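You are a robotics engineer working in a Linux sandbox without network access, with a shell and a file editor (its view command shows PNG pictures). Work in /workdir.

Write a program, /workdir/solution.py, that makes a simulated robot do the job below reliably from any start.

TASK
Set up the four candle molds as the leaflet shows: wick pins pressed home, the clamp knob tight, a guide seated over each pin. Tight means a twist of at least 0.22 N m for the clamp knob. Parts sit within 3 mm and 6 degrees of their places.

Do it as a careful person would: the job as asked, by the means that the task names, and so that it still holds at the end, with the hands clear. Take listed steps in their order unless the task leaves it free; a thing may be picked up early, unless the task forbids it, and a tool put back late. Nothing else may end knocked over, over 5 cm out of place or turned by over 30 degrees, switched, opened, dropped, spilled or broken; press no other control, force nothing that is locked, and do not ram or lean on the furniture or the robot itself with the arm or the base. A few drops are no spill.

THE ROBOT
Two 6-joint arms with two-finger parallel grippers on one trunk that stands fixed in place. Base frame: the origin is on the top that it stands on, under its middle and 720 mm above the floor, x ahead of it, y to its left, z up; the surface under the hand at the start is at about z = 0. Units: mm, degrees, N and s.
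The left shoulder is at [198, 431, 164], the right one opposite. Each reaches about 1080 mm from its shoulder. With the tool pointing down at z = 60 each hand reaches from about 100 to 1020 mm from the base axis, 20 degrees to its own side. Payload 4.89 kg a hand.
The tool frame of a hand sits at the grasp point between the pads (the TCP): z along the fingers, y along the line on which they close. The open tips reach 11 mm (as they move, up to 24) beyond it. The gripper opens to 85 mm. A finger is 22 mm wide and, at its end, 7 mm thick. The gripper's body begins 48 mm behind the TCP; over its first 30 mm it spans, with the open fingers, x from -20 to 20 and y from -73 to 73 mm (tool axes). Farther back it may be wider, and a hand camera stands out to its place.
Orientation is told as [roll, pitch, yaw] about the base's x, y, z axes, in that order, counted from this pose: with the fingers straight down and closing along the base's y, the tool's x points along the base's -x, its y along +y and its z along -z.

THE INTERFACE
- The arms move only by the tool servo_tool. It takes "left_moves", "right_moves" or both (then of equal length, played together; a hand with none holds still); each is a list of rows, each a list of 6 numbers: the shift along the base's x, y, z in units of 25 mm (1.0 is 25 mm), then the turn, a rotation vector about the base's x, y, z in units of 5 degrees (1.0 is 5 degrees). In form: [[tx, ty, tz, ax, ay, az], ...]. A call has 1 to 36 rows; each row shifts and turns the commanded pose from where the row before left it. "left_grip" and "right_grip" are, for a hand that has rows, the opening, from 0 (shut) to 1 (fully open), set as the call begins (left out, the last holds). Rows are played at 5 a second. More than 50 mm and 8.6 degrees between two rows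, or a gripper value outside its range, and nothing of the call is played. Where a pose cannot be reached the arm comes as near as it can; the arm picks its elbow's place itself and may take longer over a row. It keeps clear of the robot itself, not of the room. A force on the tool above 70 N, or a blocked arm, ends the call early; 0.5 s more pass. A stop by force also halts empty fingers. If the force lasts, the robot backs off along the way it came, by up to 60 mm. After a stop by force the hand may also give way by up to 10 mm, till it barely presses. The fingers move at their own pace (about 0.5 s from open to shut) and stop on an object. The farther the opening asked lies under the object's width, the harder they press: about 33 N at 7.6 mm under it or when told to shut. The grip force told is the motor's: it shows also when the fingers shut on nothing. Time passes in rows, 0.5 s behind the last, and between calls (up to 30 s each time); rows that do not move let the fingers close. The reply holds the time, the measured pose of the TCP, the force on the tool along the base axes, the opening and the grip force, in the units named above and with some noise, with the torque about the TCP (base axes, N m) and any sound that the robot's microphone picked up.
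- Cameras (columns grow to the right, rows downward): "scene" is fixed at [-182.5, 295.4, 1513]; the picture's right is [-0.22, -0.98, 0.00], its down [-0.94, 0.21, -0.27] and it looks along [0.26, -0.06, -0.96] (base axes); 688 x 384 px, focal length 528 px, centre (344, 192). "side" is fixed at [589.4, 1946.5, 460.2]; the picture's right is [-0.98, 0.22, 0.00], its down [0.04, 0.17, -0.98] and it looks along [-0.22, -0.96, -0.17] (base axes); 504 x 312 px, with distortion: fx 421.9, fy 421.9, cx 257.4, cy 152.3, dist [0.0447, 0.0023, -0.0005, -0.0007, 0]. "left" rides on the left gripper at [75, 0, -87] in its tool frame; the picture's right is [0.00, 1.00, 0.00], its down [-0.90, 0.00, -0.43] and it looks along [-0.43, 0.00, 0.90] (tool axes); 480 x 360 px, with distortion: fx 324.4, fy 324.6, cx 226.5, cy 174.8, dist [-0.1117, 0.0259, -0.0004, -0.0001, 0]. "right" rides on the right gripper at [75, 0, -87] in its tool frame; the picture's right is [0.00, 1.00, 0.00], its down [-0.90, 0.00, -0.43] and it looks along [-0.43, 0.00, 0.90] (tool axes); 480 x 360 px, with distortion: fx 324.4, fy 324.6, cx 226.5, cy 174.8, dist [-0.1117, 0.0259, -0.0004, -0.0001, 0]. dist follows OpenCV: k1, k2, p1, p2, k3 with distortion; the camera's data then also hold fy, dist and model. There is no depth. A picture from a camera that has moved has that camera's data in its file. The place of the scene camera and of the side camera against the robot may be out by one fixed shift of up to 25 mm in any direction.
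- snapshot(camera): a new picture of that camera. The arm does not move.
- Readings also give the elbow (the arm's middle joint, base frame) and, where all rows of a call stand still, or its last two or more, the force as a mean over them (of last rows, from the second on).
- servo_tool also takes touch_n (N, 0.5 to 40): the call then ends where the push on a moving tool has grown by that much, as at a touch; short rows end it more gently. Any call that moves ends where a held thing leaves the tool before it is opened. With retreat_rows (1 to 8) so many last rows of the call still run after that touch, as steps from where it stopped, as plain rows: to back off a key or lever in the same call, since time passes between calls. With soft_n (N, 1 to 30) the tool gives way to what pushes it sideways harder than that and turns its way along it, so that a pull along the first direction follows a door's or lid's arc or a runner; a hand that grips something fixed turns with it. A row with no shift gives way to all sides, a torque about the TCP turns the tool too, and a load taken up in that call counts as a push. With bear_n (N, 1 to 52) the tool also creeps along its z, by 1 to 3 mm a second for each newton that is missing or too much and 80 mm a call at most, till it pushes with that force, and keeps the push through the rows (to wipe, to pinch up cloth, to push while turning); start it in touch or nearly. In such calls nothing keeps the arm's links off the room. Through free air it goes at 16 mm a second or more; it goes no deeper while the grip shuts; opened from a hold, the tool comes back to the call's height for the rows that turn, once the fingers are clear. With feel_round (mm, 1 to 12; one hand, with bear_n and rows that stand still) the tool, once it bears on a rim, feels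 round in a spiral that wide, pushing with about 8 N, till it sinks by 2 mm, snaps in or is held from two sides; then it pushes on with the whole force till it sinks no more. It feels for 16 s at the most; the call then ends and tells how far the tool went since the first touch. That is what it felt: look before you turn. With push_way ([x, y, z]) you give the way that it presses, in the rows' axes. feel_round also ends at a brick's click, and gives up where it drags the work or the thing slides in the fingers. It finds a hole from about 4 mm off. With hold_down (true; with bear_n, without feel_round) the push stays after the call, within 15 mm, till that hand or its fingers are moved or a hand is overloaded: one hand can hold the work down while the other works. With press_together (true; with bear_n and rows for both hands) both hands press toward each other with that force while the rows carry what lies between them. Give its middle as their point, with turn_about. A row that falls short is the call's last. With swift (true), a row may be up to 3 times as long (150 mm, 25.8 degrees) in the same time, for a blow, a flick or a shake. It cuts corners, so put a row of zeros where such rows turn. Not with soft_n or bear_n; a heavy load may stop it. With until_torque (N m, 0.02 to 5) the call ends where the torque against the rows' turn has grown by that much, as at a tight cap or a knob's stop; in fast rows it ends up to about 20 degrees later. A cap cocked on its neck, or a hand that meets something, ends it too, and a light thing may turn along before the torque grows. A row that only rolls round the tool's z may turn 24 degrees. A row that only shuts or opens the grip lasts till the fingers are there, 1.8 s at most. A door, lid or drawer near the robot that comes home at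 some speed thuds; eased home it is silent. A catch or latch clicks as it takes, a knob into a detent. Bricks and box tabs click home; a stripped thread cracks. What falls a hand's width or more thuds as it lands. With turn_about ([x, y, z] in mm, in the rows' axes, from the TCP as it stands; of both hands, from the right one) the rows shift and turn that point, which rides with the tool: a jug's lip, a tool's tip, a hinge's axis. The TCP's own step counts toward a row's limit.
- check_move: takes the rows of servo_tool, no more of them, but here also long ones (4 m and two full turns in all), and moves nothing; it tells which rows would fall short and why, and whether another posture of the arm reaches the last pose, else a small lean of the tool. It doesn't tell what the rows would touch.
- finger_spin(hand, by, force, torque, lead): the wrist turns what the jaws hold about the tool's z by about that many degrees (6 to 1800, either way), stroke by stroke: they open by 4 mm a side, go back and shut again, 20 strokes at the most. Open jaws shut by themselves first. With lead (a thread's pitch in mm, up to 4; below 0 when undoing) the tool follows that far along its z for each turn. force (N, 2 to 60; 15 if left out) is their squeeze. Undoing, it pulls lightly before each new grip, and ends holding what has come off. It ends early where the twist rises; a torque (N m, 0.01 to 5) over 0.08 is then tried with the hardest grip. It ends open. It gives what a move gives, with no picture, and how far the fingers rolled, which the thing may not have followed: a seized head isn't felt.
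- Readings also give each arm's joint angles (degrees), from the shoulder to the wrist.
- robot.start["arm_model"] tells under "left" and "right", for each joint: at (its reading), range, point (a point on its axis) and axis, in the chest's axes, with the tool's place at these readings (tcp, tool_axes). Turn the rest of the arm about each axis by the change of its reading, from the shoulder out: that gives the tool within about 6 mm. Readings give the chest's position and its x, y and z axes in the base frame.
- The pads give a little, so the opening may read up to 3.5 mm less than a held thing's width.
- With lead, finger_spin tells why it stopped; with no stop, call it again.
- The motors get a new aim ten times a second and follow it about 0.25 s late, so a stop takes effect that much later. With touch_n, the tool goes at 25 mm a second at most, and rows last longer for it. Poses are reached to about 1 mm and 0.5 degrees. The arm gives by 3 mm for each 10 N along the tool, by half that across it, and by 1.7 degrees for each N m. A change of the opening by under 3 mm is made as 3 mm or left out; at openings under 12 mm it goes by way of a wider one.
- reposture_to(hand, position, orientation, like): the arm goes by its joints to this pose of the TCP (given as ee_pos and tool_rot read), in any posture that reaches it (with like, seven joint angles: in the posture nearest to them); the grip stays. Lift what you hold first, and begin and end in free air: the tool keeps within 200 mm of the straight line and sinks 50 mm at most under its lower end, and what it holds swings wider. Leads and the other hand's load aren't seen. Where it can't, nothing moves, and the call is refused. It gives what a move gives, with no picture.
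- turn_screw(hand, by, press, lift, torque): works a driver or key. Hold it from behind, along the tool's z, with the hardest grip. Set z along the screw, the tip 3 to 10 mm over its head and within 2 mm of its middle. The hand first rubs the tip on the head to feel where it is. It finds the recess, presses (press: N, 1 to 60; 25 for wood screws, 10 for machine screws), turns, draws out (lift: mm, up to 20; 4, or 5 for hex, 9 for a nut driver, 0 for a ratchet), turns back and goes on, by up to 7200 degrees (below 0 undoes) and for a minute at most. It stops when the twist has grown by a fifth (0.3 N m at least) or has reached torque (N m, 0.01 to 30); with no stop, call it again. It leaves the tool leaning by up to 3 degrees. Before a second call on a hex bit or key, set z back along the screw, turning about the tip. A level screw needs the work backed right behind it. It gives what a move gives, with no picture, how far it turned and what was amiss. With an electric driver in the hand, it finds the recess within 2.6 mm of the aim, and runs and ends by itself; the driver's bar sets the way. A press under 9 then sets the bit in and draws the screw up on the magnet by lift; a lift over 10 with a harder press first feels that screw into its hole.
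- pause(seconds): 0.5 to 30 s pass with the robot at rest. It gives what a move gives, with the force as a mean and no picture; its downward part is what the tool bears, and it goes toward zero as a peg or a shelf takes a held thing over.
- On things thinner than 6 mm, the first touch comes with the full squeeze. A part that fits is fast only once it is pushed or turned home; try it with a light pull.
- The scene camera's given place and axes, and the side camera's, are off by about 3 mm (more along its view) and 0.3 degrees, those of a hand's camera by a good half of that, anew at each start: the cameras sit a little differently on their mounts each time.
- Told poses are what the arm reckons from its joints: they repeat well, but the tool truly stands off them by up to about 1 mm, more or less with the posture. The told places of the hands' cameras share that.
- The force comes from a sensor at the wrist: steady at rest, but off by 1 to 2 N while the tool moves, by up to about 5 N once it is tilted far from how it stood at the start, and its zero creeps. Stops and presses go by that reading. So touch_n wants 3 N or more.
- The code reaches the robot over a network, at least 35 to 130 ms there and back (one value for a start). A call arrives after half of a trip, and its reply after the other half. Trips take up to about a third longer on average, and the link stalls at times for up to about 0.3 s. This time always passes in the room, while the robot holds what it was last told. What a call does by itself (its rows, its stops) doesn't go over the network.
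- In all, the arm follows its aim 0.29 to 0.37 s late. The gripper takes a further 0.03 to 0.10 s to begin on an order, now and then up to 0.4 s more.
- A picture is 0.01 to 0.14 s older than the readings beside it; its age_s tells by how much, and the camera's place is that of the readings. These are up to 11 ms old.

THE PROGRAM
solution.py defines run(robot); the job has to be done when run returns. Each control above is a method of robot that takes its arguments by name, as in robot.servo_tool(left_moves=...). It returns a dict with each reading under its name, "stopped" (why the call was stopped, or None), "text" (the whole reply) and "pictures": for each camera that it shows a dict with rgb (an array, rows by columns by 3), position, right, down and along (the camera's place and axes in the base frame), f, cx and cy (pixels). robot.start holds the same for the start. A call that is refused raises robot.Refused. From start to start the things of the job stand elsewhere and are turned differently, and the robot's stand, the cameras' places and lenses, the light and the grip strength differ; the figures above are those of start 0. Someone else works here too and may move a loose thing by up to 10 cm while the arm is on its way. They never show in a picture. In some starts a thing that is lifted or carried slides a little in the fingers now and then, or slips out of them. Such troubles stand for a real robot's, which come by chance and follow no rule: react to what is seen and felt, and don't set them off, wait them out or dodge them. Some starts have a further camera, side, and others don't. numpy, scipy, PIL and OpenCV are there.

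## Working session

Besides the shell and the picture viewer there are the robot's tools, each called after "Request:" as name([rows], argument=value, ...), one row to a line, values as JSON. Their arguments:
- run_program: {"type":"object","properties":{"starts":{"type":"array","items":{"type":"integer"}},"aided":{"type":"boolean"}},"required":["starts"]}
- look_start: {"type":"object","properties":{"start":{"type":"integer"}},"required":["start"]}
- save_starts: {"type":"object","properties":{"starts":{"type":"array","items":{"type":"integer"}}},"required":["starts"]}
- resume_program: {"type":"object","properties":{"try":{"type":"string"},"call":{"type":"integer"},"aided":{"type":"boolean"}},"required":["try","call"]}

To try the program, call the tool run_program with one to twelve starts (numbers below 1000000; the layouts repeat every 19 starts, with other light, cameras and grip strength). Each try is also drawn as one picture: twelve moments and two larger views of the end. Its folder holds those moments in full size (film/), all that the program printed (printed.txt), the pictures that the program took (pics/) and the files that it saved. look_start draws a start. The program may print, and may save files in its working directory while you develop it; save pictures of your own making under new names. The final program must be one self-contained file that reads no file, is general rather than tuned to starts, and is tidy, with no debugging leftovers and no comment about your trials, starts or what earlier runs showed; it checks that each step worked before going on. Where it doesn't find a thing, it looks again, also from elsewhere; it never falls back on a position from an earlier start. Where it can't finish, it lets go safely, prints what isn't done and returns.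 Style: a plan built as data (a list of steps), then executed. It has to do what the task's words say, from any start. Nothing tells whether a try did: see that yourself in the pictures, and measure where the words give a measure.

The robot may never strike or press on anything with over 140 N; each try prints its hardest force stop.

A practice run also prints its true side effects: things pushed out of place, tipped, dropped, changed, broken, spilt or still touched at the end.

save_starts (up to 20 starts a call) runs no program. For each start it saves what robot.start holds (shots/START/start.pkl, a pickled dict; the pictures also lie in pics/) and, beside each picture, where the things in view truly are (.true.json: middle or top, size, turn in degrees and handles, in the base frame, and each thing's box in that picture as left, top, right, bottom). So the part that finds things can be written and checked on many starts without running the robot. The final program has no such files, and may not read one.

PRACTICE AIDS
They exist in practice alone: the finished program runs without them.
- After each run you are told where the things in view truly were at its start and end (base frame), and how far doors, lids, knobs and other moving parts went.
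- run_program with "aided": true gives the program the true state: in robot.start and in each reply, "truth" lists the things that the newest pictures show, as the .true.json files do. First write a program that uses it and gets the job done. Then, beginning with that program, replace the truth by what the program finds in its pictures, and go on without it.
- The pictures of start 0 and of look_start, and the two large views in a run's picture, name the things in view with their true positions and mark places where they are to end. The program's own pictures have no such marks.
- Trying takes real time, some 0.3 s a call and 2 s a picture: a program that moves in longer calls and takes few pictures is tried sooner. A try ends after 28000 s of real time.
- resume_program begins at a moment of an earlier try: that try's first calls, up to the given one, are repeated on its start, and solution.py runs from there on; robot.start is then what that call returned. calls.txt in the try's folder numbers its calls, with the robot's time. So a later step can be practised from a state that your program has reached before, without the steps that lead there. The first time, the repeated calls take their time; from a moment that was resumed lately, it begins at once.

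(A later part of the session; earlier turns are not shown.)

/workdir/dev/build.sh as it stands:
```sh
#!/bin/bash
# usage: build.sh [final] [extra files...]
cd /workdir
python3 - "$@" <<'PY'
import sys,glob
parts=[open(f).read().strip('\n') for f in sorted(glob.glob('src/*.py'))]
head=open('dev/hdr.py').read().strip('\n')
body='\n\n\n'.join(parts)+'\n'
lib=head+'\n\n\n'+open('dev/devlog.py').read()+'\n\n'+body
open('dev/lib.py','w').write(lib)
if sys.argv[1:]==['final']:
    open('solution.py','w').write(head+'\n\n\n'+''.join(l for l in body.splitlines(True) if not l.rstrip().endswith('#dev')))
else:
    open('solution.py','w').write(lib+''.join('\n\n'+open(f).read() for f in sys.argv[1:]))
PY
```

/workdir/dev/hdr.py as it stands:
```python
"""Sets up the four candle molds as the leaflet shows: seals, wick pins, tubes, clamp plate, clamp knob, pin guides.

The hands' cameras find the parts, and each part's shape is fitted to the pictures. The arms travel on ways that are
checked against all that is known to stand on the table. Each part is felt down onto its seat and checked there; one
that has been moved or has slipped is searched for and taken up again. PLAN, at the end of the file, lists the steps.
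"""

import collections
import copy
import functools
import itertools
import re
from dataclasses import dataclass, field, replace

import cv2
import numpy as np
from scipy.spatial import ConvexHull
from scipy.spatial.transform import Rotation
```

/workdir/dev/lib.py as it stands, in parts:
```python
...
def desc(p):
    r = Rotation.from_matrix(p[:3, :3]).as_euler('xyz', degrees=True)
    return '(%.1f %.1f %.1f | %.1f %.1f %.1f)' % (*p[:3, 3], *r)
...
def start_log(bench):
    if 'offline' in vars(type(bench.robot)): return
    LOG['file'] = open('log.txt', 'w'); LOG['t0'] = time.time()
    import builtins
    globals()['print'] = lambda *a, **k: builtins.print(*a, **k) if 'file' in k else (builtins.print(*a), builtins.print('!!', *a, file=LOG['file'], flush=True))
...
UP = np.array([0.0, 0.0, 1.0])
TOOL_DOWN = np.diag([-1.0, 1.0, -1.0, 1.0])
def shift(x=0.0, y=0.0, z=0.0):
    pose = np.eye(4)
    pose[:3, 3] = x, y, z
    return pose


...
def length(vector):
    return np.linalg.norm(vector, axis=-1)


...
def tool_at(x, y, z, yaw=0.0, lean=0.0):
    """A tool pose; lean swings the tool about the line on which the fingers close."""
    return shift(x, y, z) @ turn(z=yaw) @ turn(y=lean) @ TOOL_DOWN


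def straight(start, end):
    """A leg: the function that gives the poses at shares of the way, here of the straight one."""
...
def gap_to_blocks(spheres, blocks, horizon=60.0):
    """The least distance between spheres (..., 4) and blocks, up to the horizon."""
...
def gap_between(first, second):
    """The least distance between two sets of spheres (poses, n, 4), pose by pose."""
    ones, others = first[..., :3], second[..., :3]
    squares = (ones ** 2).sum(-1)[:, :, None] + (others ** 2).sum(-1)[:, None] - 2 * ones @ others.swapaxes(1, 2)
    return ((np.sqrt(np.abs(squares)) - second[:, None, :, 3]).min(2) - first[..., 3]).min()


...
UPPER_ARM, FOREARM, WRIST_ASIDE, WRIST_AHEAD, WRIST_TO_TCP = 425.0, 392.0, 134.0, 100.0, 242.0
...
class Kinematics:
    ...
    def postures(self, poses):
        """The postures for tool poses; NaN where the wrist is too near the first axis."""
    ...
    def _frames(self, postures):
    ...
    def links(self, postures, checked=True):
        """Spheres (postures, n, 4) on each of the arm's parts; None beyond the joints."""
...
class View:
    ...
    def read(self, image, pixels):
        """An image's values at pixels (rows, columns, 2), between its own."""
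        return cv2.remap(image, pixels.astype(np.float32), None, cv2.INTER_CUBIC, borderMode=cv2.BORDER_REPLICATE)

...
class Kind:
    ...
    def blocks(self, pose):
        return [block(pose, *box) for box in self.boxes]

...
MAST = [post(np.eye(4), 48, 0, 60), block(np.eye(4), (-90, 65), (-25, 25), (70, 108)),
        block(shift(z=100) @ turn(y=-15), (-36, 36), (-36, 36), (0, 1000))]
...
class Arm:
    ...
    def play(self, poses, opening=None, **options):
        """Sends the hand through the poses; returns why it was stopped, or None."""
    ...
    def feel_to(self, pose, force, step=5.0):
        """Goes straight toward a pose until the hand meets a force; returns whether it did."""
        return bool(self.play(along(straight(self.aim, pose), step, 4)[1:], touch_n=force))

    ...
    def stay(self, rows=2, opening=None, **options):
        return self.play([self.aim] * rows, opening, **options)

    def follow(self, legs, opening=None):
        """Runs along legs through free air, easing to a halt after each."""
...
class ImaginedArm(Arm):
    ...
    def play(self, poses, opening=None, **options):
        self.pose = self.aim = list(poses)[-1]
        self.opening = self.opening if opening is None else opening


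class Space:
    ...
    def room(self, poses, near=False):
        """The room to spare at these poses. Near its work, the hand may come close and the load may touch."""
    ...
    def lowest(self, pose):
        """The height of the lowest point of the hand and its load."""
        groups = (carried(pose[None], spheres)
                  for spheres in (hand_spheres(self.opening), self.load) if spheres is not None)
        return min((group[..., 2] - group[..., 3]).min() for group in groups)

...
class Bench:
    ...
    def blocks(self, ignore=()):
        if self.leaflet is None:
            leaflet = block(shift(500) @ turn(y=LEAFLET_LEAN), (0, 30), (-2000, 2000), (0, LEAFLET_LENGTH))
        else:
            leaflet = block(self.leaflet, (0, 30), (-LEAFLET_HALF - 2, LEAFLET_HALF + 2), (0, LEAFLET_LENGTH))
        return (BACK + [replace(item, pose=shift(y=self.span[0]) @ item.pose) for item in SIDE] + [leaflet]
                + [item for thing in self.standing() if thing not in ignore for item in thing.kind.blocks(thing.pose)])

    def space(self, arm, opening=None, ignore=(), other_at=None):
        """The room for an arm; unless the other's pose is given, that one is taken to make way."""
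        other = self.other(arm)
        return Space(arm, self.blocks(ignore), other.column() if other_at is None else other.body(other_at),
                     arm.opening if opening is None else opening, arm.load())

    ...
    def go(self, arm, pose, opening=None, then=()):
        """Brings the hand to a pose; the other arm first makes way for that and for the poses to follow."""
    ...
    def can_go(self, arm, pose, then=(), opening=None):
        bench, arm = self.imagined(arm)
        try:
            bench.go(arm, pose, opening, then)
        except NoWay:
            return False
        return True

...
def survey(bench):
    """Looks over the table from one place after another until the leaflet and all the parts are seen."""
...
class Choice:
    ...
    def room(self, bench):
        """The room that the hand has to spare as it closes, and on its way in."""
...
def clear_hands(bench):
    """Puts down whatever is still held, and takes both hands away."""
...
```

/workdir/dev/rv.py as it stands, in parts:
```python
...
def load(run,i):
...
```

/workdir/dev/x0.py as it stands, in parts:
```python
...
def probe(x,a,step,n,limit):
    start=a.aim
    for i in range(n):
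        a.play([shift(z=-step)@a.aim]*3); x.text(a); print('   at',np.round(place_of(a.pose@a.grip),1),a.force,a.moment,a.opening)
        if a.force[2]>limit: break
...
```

```bash
cd /workdir; cat dev/probe.py | head -60; cat dev/mkresume.py; cat dev/inject.py; grep -n -A12 "take rubber seal left (389.1\|(443.3 -88.6" runs/043_start80/log.txt | cut -c1-200 | head -50
```

```text
def swing(bench,arm,tag):
    v=bench.look(arm); pose=arm.pose@arm.grip; pads=arm.pose@shift(z=tip_depth(arm.opening)-arm.hold.depth)
    fs=[fit_shape(FALLEN_TUBE,pads@turn(y=a)@inverse(pads)@pose,[v],(4,1,4,0,8,0),(10,6,3,2,2),pads) for a in (0,-15,15,-30,30)]
    f=max(fs,key=lambda f:f.match)
    print(tag,desc(inverse(pads)@f.pose@inverse(pose)@pads),round(f.match,2),arm.opening,arm.reply[arm.name+'_finger_force'],truth_near(tube,pose),'model tilt',round(tilt_of(pose)))
def run(robot):
    bench=Bench(robot); start_log(bench); survey(bench); calibrate(bench,0)
    thing=next(t for t in bench.of(tube,'loose') if tilt_of(t.pose)>45)
    move_away(bench,min((t for t in bench.of(tube,'loose') if t is not thing),key=lambda t:length(t.middle-thing.middle)),lambda after,moved: length(moved.middle-thing.middle)>190)
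    for h,lean in ((33,55),(40,68),(38,58),(33,55),(40,68)):
      try:
        if bench.lost(): search(bench)
        hold=Hold(48,36,h,10,ANY_YAW,(lean,))
        object.__setattr__(tube,'holds',tube.holds[:5]+(hold,))
        c=next((c for c,_,_ in grasps(bench,thing,(hold,),12) if c.arm.name=='left'),None)
        if c is None: print('no grasp',h,lean); continue
        arm=c.arm; take(bench,c); swing(bench,arm,'%d/%d lifted'%(h,lean))
        goal=next((g for g in (laying(bench,arm,s) for s in itertools.islice(free_spots(bench,thing),15)) if g is not None),None)
        if goal is None: print('no goal')
        else:
            bench.go(arm,shift(z=25)@goal); swing(bench,arm,'   upright')
            arm.stay(25); swing(bench,arm,'   5 s on')
        bench.go(arm,shift(z=25)@arm.source); arm.feel_to(shift(z=-3)@arm.source,4.0,2.0); let_go(arm,'lost',arm.pose@arm.grip)
      except Trouble as e: print(e)
    clear_hands(bench)
# mkresume.py RUN V : writes dev/resume.py, which starts from the state saved with picture V (held things count as lost)
import sys,pickle,base64
st=pickle.load(open(f'/workdir/runs/{sys.argv[1]}/v{int(sys.argv[2]):03d}.pkl','rb'))['state']
open('/workdir/dev/resume.py','w').write('''import base64
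STATE=pickle.loads(base64.b64decode(%r))
_init=Bench.__init__
def init(b,robot):
    _init(b,robot); st=STATE
    for t,(name,state,c,rel,site) in zip(b.things,st['things']):
        t.state,t.relative,t.site=state,rel,site; t.carrier=None if c is None else b.things[c]; t.fast=state=='fitted'
        if state=='held': t.state='lost'
    b.leaflet=st['leaflet']; b.span=st['span']; b.views=[None]*6
    for a,s in zip(b.arms,st['arms']): a.tint,a.mount,a.calibrated=s['tint'],s['mount'],s['calibrated']
Bench.__init__=init
'''%base64.b64encode(pickle.dumps(st)))
# dev only: lets things go on purpose, to practise the recovery
_play, _lift, _run = Arm.play, lift, run
INJ = dict(at=None, n=0, rnd=None)
CHANCE = {seal: 0.1, pin: 0.22, tube: 0.1, plate: 0.3, knob: 0.35, guide: 0.1}
def lift(arm, choice):
    if type(arm) is Arm:
        INJ['at'] = None
        if INJ['n'] < 4 and INJ['rnd'].uniform() < CHANCE[choice.thing.kind]:
            INJ['at'] = int(INJ['rnd'].integers(4, 40))
    _lift(arm, choice)
def play(self, poses, opening=None, **options):
    poses = list(poses)
    if self.held and INJ['at'] is not None and opening is None and set(options) <= {'touch_n'} and options.get('touch_n', 10) == 10:
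        k = INJ['at']
        if k >= len(poses):
            INJ['at'] -= len(poses)
        else:
            INJ['at'] = None; INJ['n'] += 1
            stopped = k and _play(self, poses[:k], **options)
            if stopped: return stopped
            log('   INJECT', self.held.kind.name, desc(self.pose @ self.grip))
            _play(self, (poses[k:] + poses[-1:] * 3)[:3], self.opening + 7)
            return _play(self, [self.aim] * 3, self.hold.squeeze)
    return _play(self, poses, opening, **options)
Arm.play = play
def run(robot):
    INJ['rnd'] = np.random.default_rng(int(robot.start['pictures']['scene']['rgb'][::7, ::7].sum()))
    _run(robot)
231:take rubber seal left (389.1 493.9 20.1 | 1.3 69.8 93.6) 2 77.0 [0.  0.8 0.6] 677.0
232-  [v064 left]
233-  sight rubber seal (-0.5 1.7 0.0 | -0.0 0.0 -0.0) 0.98 1.0
234-   stop left stopped in row 13 (left hand): the force on the tool changed by as much as was asked; the  77.1 (389.5 499.2 21.0 | 0.3 69.6 92.8) [-2.6  2.1 -1.6] 704.7
235-!! seat rubber seal 4: the fingers met something beside the rubber seal
236-== find what is lost 708 real 1198 cpu 57
237-  examine [390. 496.   0.]
238-  [v065 left]
239-  [v066 left]
240-  [v067 left]
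241-  [v068 left]
242-  sight rubber seal (0.2 -1.5 -0.0 | -0.0 0.0 -0.0) 1.0 1.0
243-  sight mold tube (0.2 0.2 0.0 | 0.0 0.0 0.0) 0.8 1.0
--
333:take rubber seal left (443.3 -88.6 20.2 | -2.2 69.9 -115.4) 2 77.0 [0.2 0.8 0.6] 1066.5
334-  [v094 left]
335-  sight rubber seal (1.0 0.7 -0.0 | -0.0 0.0 -0.0) 1.0 1.0
336-  [v095 left]
337-  sight rubber seal (-0.2 -0.4 0.0 | -0.0 0.0 -0.0) 0.98 1.0
338-  closed 49.6 17.6 [-1.41  1.48  9.91] (444.8 -90.1 20.6 | -0.9 68.7 -114.7)
339-set aside (450.3 -77.6 23.2 | 179.7 0.7 -38.3) (444.8 -90.1 20.6 | -0.9 68.7 -114.7)
340-   stop left stopped in row 16 (left hand): the force on the tool changed by as much as was asked; the  49.6 (444.9 -89.9 20.0 | -0.6 68.7 -114.6) [-0.3 -0.1  0.6] 1124.0
341-  put at (450.5 -77.4 22.6 | 179.8 0.6 -38.5)
342-  examine [450. -77.  11.]
343-  [v096 right]
344-  [v097 right]
345-  [v098 right]
```

```bash
cd /workdir; cat > dev/probe.py <<'E'
def run(robot):
    bench=Bench(robot); start_log(bench); survey(bench)
    def wrench(arm):
        arm.stay(4); return arm.force.copy(), np.array(arm.reply[arm.name+'_moment'],float)
    arm=bench.arms[1]
    for lean,op in ((55,77),(62,77),(66,77),(70,77),(73,77),(70,50),(70,20),(80,77),(-45,77),(-54,50)):
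        pose=next((p for x in (430,380,480) for y in (-330,-400,-480) for yaw in ((-120,-90,-150,180) if lean>0 else (60,90,30,0))
                   for p in [tool_at(x,y,70,yaw,lean)] if bench.space(arm,85).room(shift(z=-25)@p)>=0 and bench.can_go(arm,p,opening=op)),None)
        if pose is None: print('none',lean); continue
        bench.go(arm,pose,op); arm.stay(3,op)
        f0,m0=wrench(arm)
        arm.feel_to(shift(z=-68)@pose,5,1.5); z1=arm.pose[2,3]
        arm.aim=arm.pose; arm.play([shift(z=-d)@arm.pose for d in (1,2,3)])
        f,m=wrench(arm); f,m=f-f0,(m-m0)*1000
        back=-pose[:3,2]*(1,1,0); back/=length(back); side=np.cross(UP,back)
        r=np.array([-m[1],m[0],0])/f[2]
        print('lean',lean,'op',op,'stop z %.1f'%z1,'pressed z %.1f'%arm.pose[2,3],'f',f.round(1),'back %.0f side %.0f'%(r@back,r@side),'model low %.1f'%(bench.space(arm,op).lowest(arm.pose)),desc(arm.pose@TOOL_DOWN))
        arm.follow([straight(arm.aim,pose)])
    clear_hands(bench)
E
dev/build.sh dev/probe.py
```

```text
(no output)
```

Request:
run_program(starts=[4], aided=true)

```text
start 4: the program ran to its end; ended at 100 s after 46 calls; force stops 0; side effects: none; picture: runs/044_start4/film.png
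truly, at the start (base frame, mm): mold base middle [275.0, 200.0, 62.0], turned -90.0 degrees; rubber seal middle [180.0, 477.0, 12.0], turned 155.0 degrees; mold tube middle [132.0, 228.0, 38.0], turned -64.0 degrees; pin guide middle [328.0, 3.0, 10.0], turned -164.0 degrees; rubber seal middle [207.0, 370.0, 12.0], turned 58.0 degrees; mold tube middle [314.0, 371.0, 38.0], turned 85.0 degrees; pin guide middle [80.0, 135.0, 10.0], turned 79.0 degrees; rubber seal middle [387.0, 650.0, 12.0], turned -150.0 degrees; mold tube middle [412.0, 279.0, 38.0], turned -68.0 degrees; pin guide middle [328.0, -98.0, 10.0], turned -27.0 degrees; rubber seal middle [307.0, 520.0, 12.0], turned -159.0 degrees; mold tube middle [411.0, 384.0, 38.0], turned -153.0 degrees; pin guide middle [536.0, -25.0, 10.0], turned 127.0 degrees; clamp plate middle [216.0, -254.0, 12.0], turned -85.0 degrees; wick pin middle [228.0, 64.0, 63.0], turned -100.0 degrees; wick pin middle [222.0, 24.0, 63.0], turned -100.0 degrees
truly, at the end (base frame, mm): mold base middle [275.0, 200.0, 62.0], turned -90.0 degrees; rubber seal middle [180.0, 477.0, 12.0], turned 155.0 degrees; mold tube middle [132.0, 228.0, 38.0], turned -64.0 degrees; pin guide middle [328.0, 3.0, 10.0], turned -164.0 degrees; rubber seal middle [207.0, 370.0, 12.0], turned 58.0 degrees; mold tube middle [314.0, 371.0, 38.0], turned 85.0 degrees; pin guide middle [80.0, 135.0, 10.0], turned 79.0 degrees; rubber seal middle [387.0, 650.0, 12.0], turned -150.0 degrees; mold tube middle [412.0, 279.0, 38.0], turned -68.0 degrees; pin guide middle [328.0, -98.0, 10.0], turned -27.0 degrees; rubber seal middle [307.0, 520.0, 12.0], turned -159.0 degrees; mold tube middle [411.0, 384.0, 38.0], turned -153.0 degrees; pin guide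 middle [536.0, -25.0, 10.0], turned 127.0 degrees; clamp plate middle [216.0, -254.0, 12.0], turned -85.0 degrees; wick pin middle [228.0, 64.0, 63.0], turned -100.0 degrees; wick pin middle [222.0, 24.0, 63.0], turned -100.0 degrees
none 55
none 62
none 66
none 70
none 73
none 70
none 70
none 80
lean -45 op 77 stop z 17.6 pressed z 17.3 f [-0.9  1.  11. ] back -8 side -7 model low 0.8 (429.9 -330.2 17.3 | 0.1 -45.6 60.0)
lean -54 op 50 stop z 21.4 pressed z 21.3 f [-1.8  0.5 13.3] back -8 side -6 model low -11.5 (429.8 -330.0 21.3 | 0.0 -54.0 60.1)
```

```bash
cd /workdir; python3 - <<'E'
s=open('dev/probe.py').read()
s=s.replace("((55,77),(62,77),(66,77),(70,77),(73,77),(70,50),(70,20),(80,77),(-45,77),(-54,50))","((55,77),(62,77),(66,77),(70,77),(73,77),(70,50),(70,20),(80,77),(-62,50),(-70,50))")
s=s.replace("for x in (430,380,480) for y in (-330,-400,-480) for yaw in ((-120,-90,-150,180) if lean>0 else (60,90,30,0))","for x in (430,380,480) for y in (-200,-150,-330,-400) for yaw in range(-180,180,20)")
s=s.replace("room(shift(z=-25)@p)>=0","room(shift(z=-25*(lean>0))@p)>=0").replace("tool_at(x,y,70,yaw,lean)","tool_at(x,y,70,yaw,lean)")
open('dev/probe.py','w').write(s)
E
dev/build.sh dev/probe.py
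```

```text
(no output)
```

Request:
run_program(starts=[4], aided=true)

```text
start 4: the program ran to its end; ended at 282 s after 133 calls; force stops 0; side effects: none; picture: runs/045_start4/film.png
truly, at the start (base frame, mm): mold base middle [275.0, 200.0, 62.0], turned -90.0 degrees; rubber seal middle [180.0, 477.0, 12.0], turned 155.0 degrees; mold tube middle [132.0, 228.0, 38.0], turned -64.0 degrees; pin guide middle [328.0, 3.0, 10.0], turned -164.0 degrees; rubber seal middle [207.0, 370.0, 12.0], turned 58.0 degrees; mold tube middle [314.0, 371.0, 38.0], turned 85.0 degrees; pin guide middle [80.0, 135.0, 10.0], turned 79.0 degrees; rubber seal middle [387.0, 650.0, 12.0], turned -150.0 degrees; mold tube middle [412.0, 279.0, 38.0], turned -68.0 degrees; pin guide middle [328.0, -98.0, 10.0], turned -27.0 degrees; rubber seal middle [307.0, 520.0, 12.0], turned -159.0 degrees; mold tube middle [411.0, 384.0, 38.0], turned -153.0 degrees; pin guide middle [536.0, -25.0, 10.0], turned 127.0 degrees; clamp plate middle [216.0, -254.0, 12.0], turned -85.0 degrees; wick pin middle [228.0, 64.0, 63.0], turned -100.0 degrees; wick pin middle [222.0, 24.0, 63.0], turned -100.0 degrees
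truly, at the end (base frame, mm): mold base middle [275.0, 200.0, 62.0], turned -90.0 degrees; rubber seal middle [180.0, 477.0, 12.0], turned 155.0 degrees; mold tube middle [132.0, 228.0, 38.0], turned -64.0 degrees; pin guide middle [328.0, 3.0, 10.0], turned -164.0 degrees; rubber seal middle [207.0, 370.0, 12.0], turned 58.0 degrees; mold tube middle [314.0, 371.0, 38.0], turned 85.0 degrees; pin guide middle [80.0, 135.0, 10.0], turned 79.0 degrees; rubber seal middle [387.0, 650.0, 12.0], turned -150.0 degrees; mold tube middle [412.0, 279.0, 38.0], turned -68.0 degrees; pin guide middle [328.0, -98.0, 10.0], turned -27.0 degrees; rubber seal middle [307.0, 520.0, 12.0], turned -159.0 degrees; mold tube middle [411.0, 384.0, 38.0], turned -153.0 degrees; pin guide middle [536.0, -25.0, 10.0], turned 127.0 degrees; clamp plate middle [216.0, -254.0, 12.0], turned -85.0 degrees; wick pin middle [228.0, 64.0, 63.0], turned -100.0 degrees; wick pin middle [222.0, 24.0, 63.0], turned -100.0 degrees
lean 55 op 77 stop z 17.2 pressed z 17.1 f [ 0.8 -0.4  8.3] back -12 side 8 model low 1.1 (430.0 -200.2 17.1 | -0.1 55.3 179.8)
lean 62 op 77 stop z 57.2 pressed z 54.0 f [-0.2 -0.2  0.1] back 214 side -143 model low 38.6 (430.1 -201.9 54.0 | 0.2 62.4 -179.6)
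lean 66 op 77 stop z 16.0 pressed z 15.8 f [-1.8  1.4 14.2] back -6 side -9 model low 0.8 (430.9 -200.6 15.8 | 0.1 66.2 -80.1)
lean 70 op 77 stop z 20.8 pressed z 19.6 f [-1.5  1.5  6.7] back 83 side -8 model low 4.9 (429.9 -199.2 19.6 | 0.1 68.9 -60.1)
lean 73 op 77 stop z 26.5 pressed z 25.4 f [-1.8  1.6  6.5] back 91 side -10 model low 11.2 (430.4 -199.6 25.4 | 0.1 72.4 -59.9)
lean 70 op 50 stop z 21.5 pressed z 20.4 f [-1.2  1.3  6. ] back 107 side 6 model low 3.2 (430.5 -199.8 20.4 | -0.0 69.3 -60.4)
lean 70 op 20 stop z 20.9 pressed z 19.9 f [-1.2  1.7  6.6] back 103 side -10 model low 1.4 (430.8 -199.8 19.9 | 0.1 69.0 -59.9)
lean 80 op 77 stop z 37.7 pressed z 36.5 f [-1.9 -2.1  7.2] back 86 side 1 model low 14.4 (429.9 -201.1 36.5 | -0.1 79.1 60.0)
lean -62 op 50 stop z 36.7 pressed z 35.3 f [-1.8 -2.3  5.1] back 81 side -3 model low -13.5 (430.0 -200.7 35.3 | -0.1 -61.0 -119.8)
lean -70 op 50 stop z 53.6 pressed z 52.3 f [-0.8 -3.3  5.8] back 101 side -1 model low -13.7 (429.7 -200.3 52.3 | 0.1 -68.7 -120.1)
```

```bash
cd /workdir; grep -n "stop" runs/045_start4/log.txt | cut -c1-200 | head -5; ls runs/045_start4/film; python3 - <<'E'
import cv2,numpy as np,glob
a=cv2.imread('/workdir/start0/pics/000_side.png'); print(a.shape)
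fs=sorted(glob.glob('/workdir/runs/045_start4/film/*'))
b=cv2.imread(fs[7]); print(b.shape)
cv2.imwrite('/tmp/a.png',np.vstack([cv2.resize(a,(1376,852),interpolation=cv2.INTER_CUBIC),cv2.resize(b,(1376,768),interpolation=cv2.INTER_CUBIC)]))
E
```

```text
38:   stop right stopped in row 3 (right hand): the force on the tool changed by as much as was asked; the  77.2 (430.0 -200.2 17.2 | -0.1 55.0 179.8) [-0.2  1.6  1.7] 71.3
39:!! lean 55 op 77 stop z 17.2 pressed z 17.1 f [ 0.8 -0.4  8.3] back -12 side 8 model low 1.1 (430.0 -200.2 17.1 | -0.1 55.3 179.8)
40:   stop right stopped in row 20 (right hand): the arm was blocked (forearm on something outside); the co 77.2 (430.0 -201.9 57.2 | 0.2 62.4 -179.6) [-0.5  2.2  0.8] 86.1
41:!! lean 62 op 77 stop z 57.2 pressed z 54.0 f [-0.2 -0.2  0.1] back 214 side -143 model low 38.6 (430.1 -201.9 54.0 | 0.2 62.4 -179.6)
42:   stop right stopped in row 3 (right hand): the force on the tool changed by as much as was asked; the  77.2 (430.7 -200.6 16.0 | 0.3 66.0 -79.9) [0.  0.8 2.2] 122.8
00_0s.png
01_20s.png
02_35s.png
03_62s.png
04_86s.png
05_113s.png
06_128s.png
07_152s.png
08_179s.png
09_222s.png
10_252s.png
11_282s.png
(312, 504, 3)
(400, 640, 3)
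```

View /tmp/a.png

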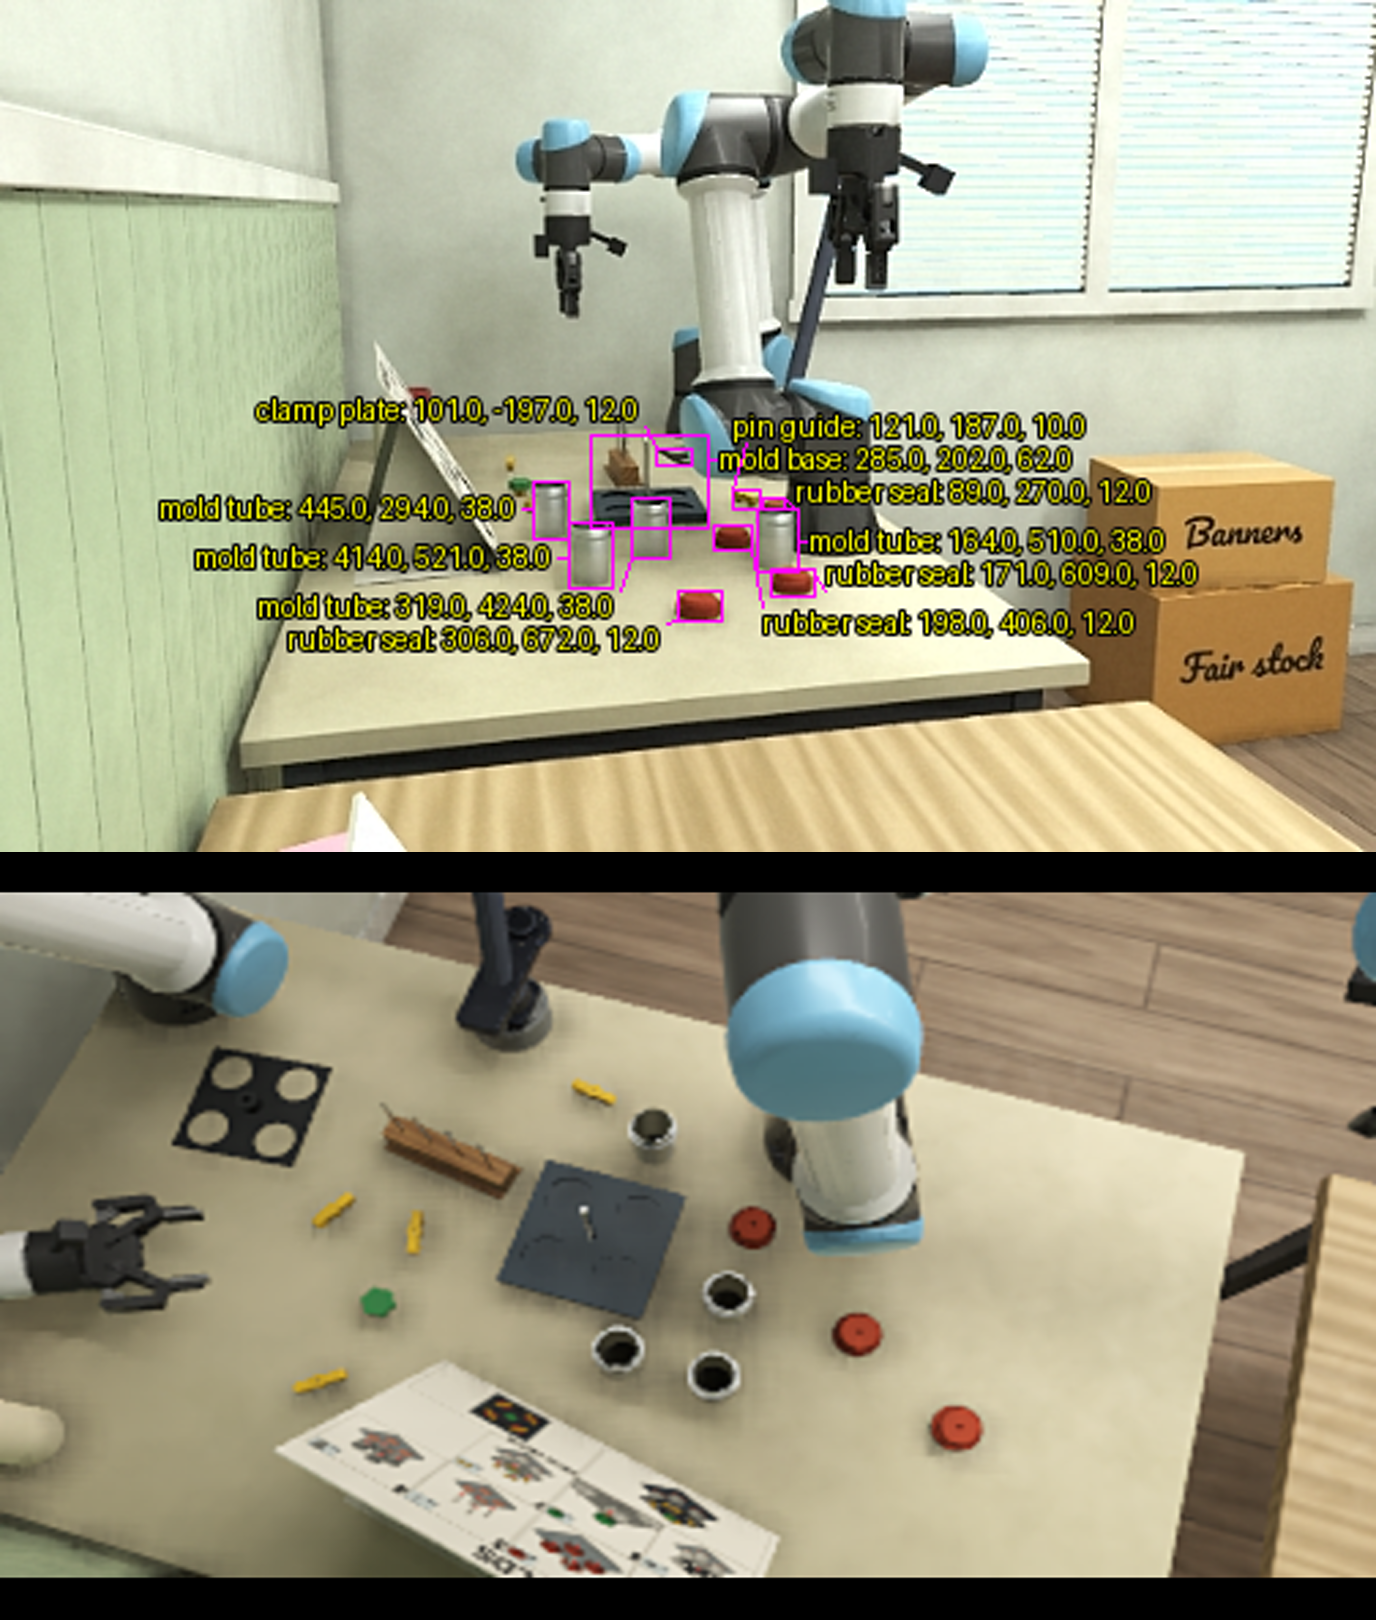

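```bash
cd /workdir/dev; sed -n 40p ../runs/045_start4/log.txt | cut -c1-300; ./r <<'E'
from rv import *
b,arm,v=load('045_start4',6); arm=b.arms[1]
for z,lean in ((57.2,62.4),(17.1,55.3),(70,62)):
    p=tool_at(430,-201.9,z,-179.6,lean)
    print(arm.kinematics.postures(p).round())
    g=arm.kinematics.links(arm.kinematics.postures(p),checked=False)
    for k,s in g.items(): print(' ',k,'low',round((s[...,2]-s[...,3]).min()),'mast',[round(gap_to_blocks(s,[m],200)) for m in MAST],'blocks',round(gap_to_blocks(s,b.blocks(),200)), 'col',round(gap_between(s,g['column'])))
    print(g['forearm'][0,[0,-1]].round(), g['wrist'][0,[0,3]].round())
im=cv2.imread('/workdir/runs/045_start4/film/04_86s.png'); cv2.imwrite('/tmp/a.png',cv2.resize(im,None,fx=2,fy=2,interpolation=cv2.INTER_CUBIC))
E
```

```text
   stop right stopped in row 20 (right hand): the arm was blocked (forearm on something outside); the co 77.2 (430.0 -201.9 57.2 | 0.2 62.4 -179.6) [-0.5  2.2  0.8] 86.1
[[  24.  231.    5.  -60.   21. -168.]]
  shoulder cap low 102 mast [183, 191, 175] blocks 200 col 101
  column low -28 mast [200, 200, 200] blocks 108 col -124
  upper arm low 102 mast [190, 197, 180] blocks 154 col -48
  forearm low 40 mast [200, 200, 200] blocks 200 col 77
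  wrist low 27 mast [190, 182, 192] blocks 188 col 78
[[ 331. -291.  415.   42.]
 [ 222. -340.   82.   42.]] [[ 231. -360.   82.   42.]
 [ 184. -255.   82.   42.]]
[[  23.  241.   -9.  -53.   18. -167.]]
  shoulder cap low 102 mast [182, 190, 174] blocks 200 col 101
  column low -28 mast [200, 200, 200] blocks 108 col -124
  upper arm low 102 mast [189, 195, 178] blocks 155 col -48
  forearm low 33 mast [200, 200, 200] blocks 200 col 78
  wrist low 21 mast [194, 187, 197] blocks 184 col 78
[[ 342. -295.  404.   42.]
 [ 225. -344.   75.   42.]] [[ 233. -364.   75.   42.]
 [ 189. -258.   75.   42.]]
[[  24.  231.   20.  -60.   21. -168.]]
  shoulder cap low 102 mast [183, 191, 175] blocks 200 col 101
  column low -28 mast [200, 200, 200] blocks 108 col -124
  upper arm low 102 mast [190, 197, 179] blocks 154 col -48
  forearm low 55 mast [200, 200, 200] blocks 200 col 77
  wrist low 42 mast [191, 183, 190] blocks 188 col 78
[[ 313. -299.  436.   42.]
 [ 222. -340.   97.   42.]] [[ 231. -360.   97.   42.]
 [ 184. -255.   97.   42.]]
```

View /tmp/a.png

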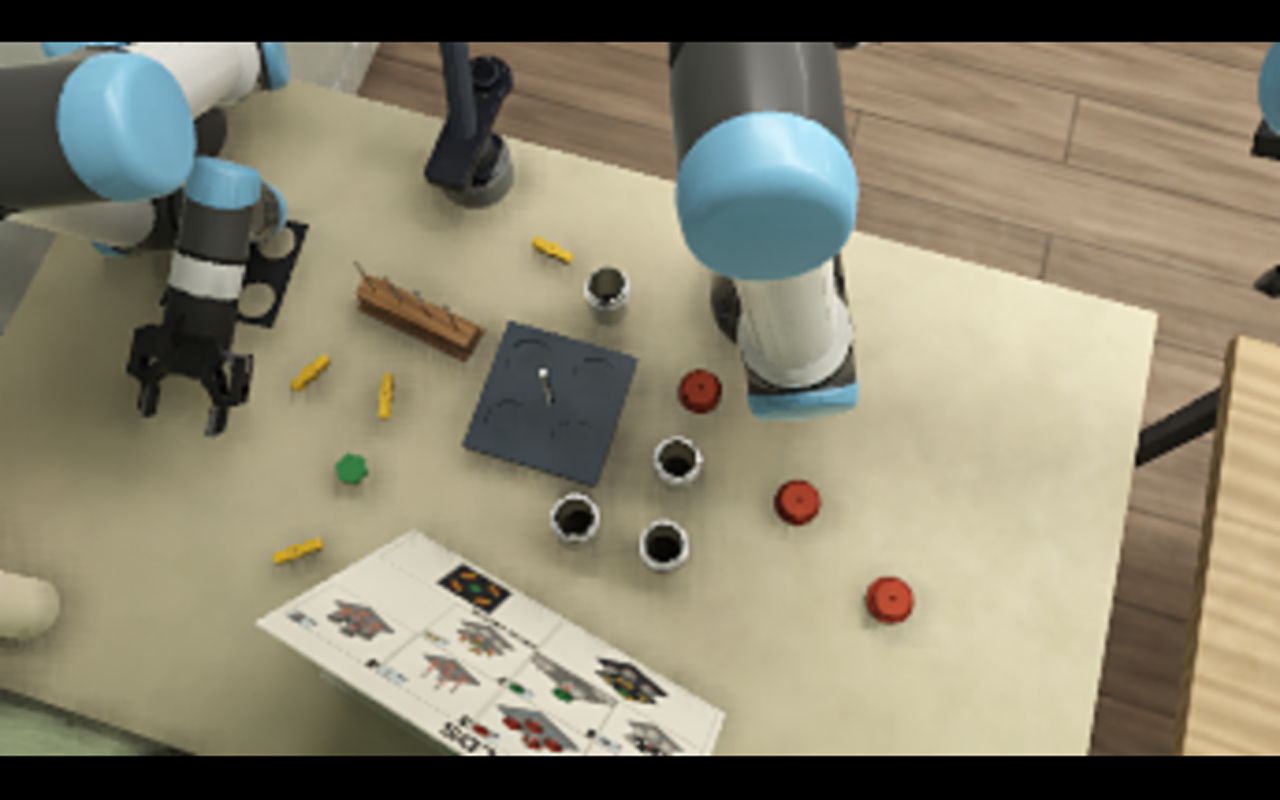

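```bash
cd /workdir/dev; ./r <<'E'
from rv import *
b,arm,v=load('045_start4',6); arm=b.arms[1]
print(arm.kinematics.shoulder, b.robot.start['arm_model']['right']['range'])
for z,lean in ((57.2,62.4),(17.1,55.3),(70,62),(45,62),(40,62)):
    p=tool_at(430,-201.9,z,-179.6,lean); po=arm.kinematics.postures(p)
    k=arm.kinematics
    ahead, aside, link, _, tool_z, wrist = k._frames(po)
    end = wrist - WRIST_AHEAD * link - WRIST_ASIDE * aside
    out, high = (end * ahead).sum(1), end[:, 2]
    bend = np.arccos(np.clip((out ** 2 + high ** 2 - UPPER_ARM ** 2 - FOREARM ** 2)/ (2 * UPPER_ARM * FOREARM), -1, 1))
    slope = np.arctan2(out, high) - np.arctan2(FOREARM * np.sin(bend), UPPER_ARM + FOREARM * np.cos(bend))
    print(z,lean,out.round(),high.round(),np.degrees([slope,bend,slope+bend]).ravel().round(1),(np.degrees(slope+bend)-po[0,3]).round(1))
E
grep -n "" ../runs/045_start4/calls.txt | sed -n 38,52p; ls ../runs/045_start4/
```

```text
[  59.9 -419.9  164.1] [[-170.0, 170.0], [-95.0, 112.0], [0.0, 0.0], [2.0, 164.0], [-66.0, 273.0], [-170.0, 170.0], [-175.0, 175.0]]
57.2 62.4 [181.] [-82.] [ 47.4 152.3 199.7] [260.]
17.1 55.3 [181.] [-89.] [ 49.5 151.7 201.2] [254.4]
70 62 [181.] [-67.] [ 43.4 153.1 196.4] [256.3]
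45 62 [181.] [-92.] [ 50.2 151.6 201.8] [261.7]
40 62 [181.] [-97.] [ 51.5 151.3 202.8] [262.7]
38:38 79.2 s servo_tool
39:39 80.8 s servo_tool
40:40 80.9 s check_move
41:41 86.1 s servo_tool
42:42 87.5 s servo_tool
43:43 89.1 s servo_tool
44:44 90.5 s servo_tool
45:45 91.1 s check_move
46:46 99.0 s servo_tool
47:47 99.2 s check_move
48:48 107.1 s servo_tool
49:49 107.3 s check_move
50:50 109.3 s servo_tool
51:51 110.5 s servo_tool
52:52 111.8 s servo_tool
calls.txt
film
film.png
log.txt
pics
printed.txt
solution.py
v001.pkl
v002.pkl
v003.pkl
v004.pkl
v005.pkl
v006.pkl
```

```bash
cd /workdir; python3 - <<'E'
import cv2,numpy as np,glob
fs=sorted(glob.glob('/workdir/runs/045_start4/film/*'))
ims=[]
for i in (5,6,7,8,9,10):
    b=cv2.imread(fs[i])[110:290,0:180]
    b=(255*(b/255.)**0.55).astype(np.uint8)
    ims.append(cv2.resize(b,None,fx=3,fy=3,interpolation=cv2.INTER_CUBIC))
cv2.imwrite('/tmp/a.png',np.vstack([np.hstack(ims[:3]),np.hstack(ims[3:])]))
E
grep -n -A22 "rubber seal left (.* -121.0" runs/043_start76/log.txt | grep -v "\[v\|backed\|sighting" | cut -c1-170; cat dev/fall.py
```

```text
194:take rubber seal left (429.3 -42.4 20.1 | -0.9 69.8 -121.0) 2 77.0 [0.7 0.4 0.6] 654.3
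196-  sight rubber seal (0.7 -0.1 -0.0 | -0.0 0.0 0.0) 0.97 1.0
198-  sight rubber seal (0.1 -0.2 -0.0 | -0.0 0.0 0.0) 0.96 1.0
199-  closed 49.6 12.3 [-3.23  4.3  10.16] (430.2 -43.7 20.1 | -1.3 69.1 -122.0)
200-set aside (377.5 -65.8 22.4 | 36.5 -45.9 29.1) (378.6 -60.9 35.3 | 1.1 -54.7 -105.6)
201-   stop left stopped in row 14 (left hand): the force on the tool changed by as much as was asked; the  49.6 (379.1 -61.4 36.8 | 0.8 -54.8 -105.3) [ 1.9 -1.2  2. ] 70
202-  put at (377.9 -66.3 23.8 | 36.6 -45.7 29.1)
203-  examine [375. -76.  30.]
208-  sight pin rack (1.2 0.1 0.0 | 0.0 0.0 -0.0) 1.0 0.93
209-  sight clamp knob (-0.0 -0.1 0.0 | 0.0 0.0 1.2) 0.46 1.0
210-  sight clamp knob (-0.1 -0.1 0.0 | 0.0 0.0 1.1) 0.93 1.0
211-  sight pin guide (0.3 0.1 0.0 | 0.0 0.0 -0.1) 0.89 1.0
214-   fit rubber seal (380.5 -55.4 0.9 | -0.7 -0.1 -127.2) 1 0.86 1.0 402 True
215-   fit rubber seal (380.5 -55.4 0.9 | -0.6 -0.2 -134.8) 1 0.86 1.0 402 True
216-   fit rubber seal (380.6 -55.4 0.9 | 0.1 -0.3 112.7) 0 0.86 1.0 403 True
# planner test: one part of a kind lies in an odd way somewhere between its place and the base
from off import *
import why as W, signal
UPS={seal:[(0,0,-1),(1,0,0),(0,0,1)],pin:[(1,0,0)],tube:[(0,0,-1),(1,0,0.05),(1,0,0.05),(1,0,0.05)],knob:[(0,0,-1),(0,1,0),(0,0,1)],guide:[(0,0,-1),(0,1,0),(0,1,-.17),(0,0,1)]}
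LS=layouts()
def alarm(*a): raise TimeoutError
signal.signal(signal.SIGALRM,alarm)
def make(seed):
    r=np.random.default_rng(seed); n=sorted(LS)[r.integers(len(LS))]; kind=list(UPS)[seed%5]
    b=setup(n,LS[n])
    if not has_room(b): b.base.put('loose',shift(30,-15)@b.base.pose)
    for k in (seal,pin,tube,plate,knob):
        if k is kind: break
        for t,site in zip(b.of(k),FITTINGS[k].sites): t.put('fitted',seat_of(b,k,site),b.base,site); t.fast=True
    ts=b.of(kind); t=ts[r.integers(kind.count)]; a=t.middle; up=np.array(UPS[kind][r.integers(len(UPS[kind]))],float); up/=length(up)
    for o,site in zip([o for o in ts if o is not t],FITTINGS[kind].sites): o.put('fitted',seat_of(b,kind,site),b.base,site); o.fast=True
    for _ in range(1000):
        p=a+r.uniform()**2*(b.base.middle-a)+r.normal(0,70,3); pose=shift(*p[:2])@turn(z=r.uniform(0,360))@kind.resting(up)
        if b.on_table(p) and gap_to_blocks(kind.spheres(pose),b.blocks([t])+MAST+[post(shift(60,y),80,0,200) for y in (420,-420)])>1: break
    lib.log=lambda *a,**k:None; lodge(b,t,settled(kind,pose))
    return b,t,n,kind,up,p
def case(seed,verbose=False):
    b,t,n,kind,up,p=make(seed); t0=time.process_time(); signal.alarm(150)
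    try: res,ev=execute(b,verbose,lambda s:s.action in (fit_part,review) and (not s.arguments or s.arguments[0] is not kind))
    except TimeoutError: res,ev='FAIL time',[]
    signal.alarm(0)
    print(seed,n,kind.name,up.round(1),p[:2].round(),res,brief(ev),'cpu %.0f'%(time.process_time()-t0),flush=True)
    if res!='ok' and verbose:
        for t in b.of(kind,'loose'): W.why(b,t,90*round(tilt_of(t.pose)/90))
stub()
if __name__=='__main__':
    a=[int(x) for x in sys.argv[1:]]
    for s in (range(*a) if len(a)>1 else a): case(s,len(a)==1)
```

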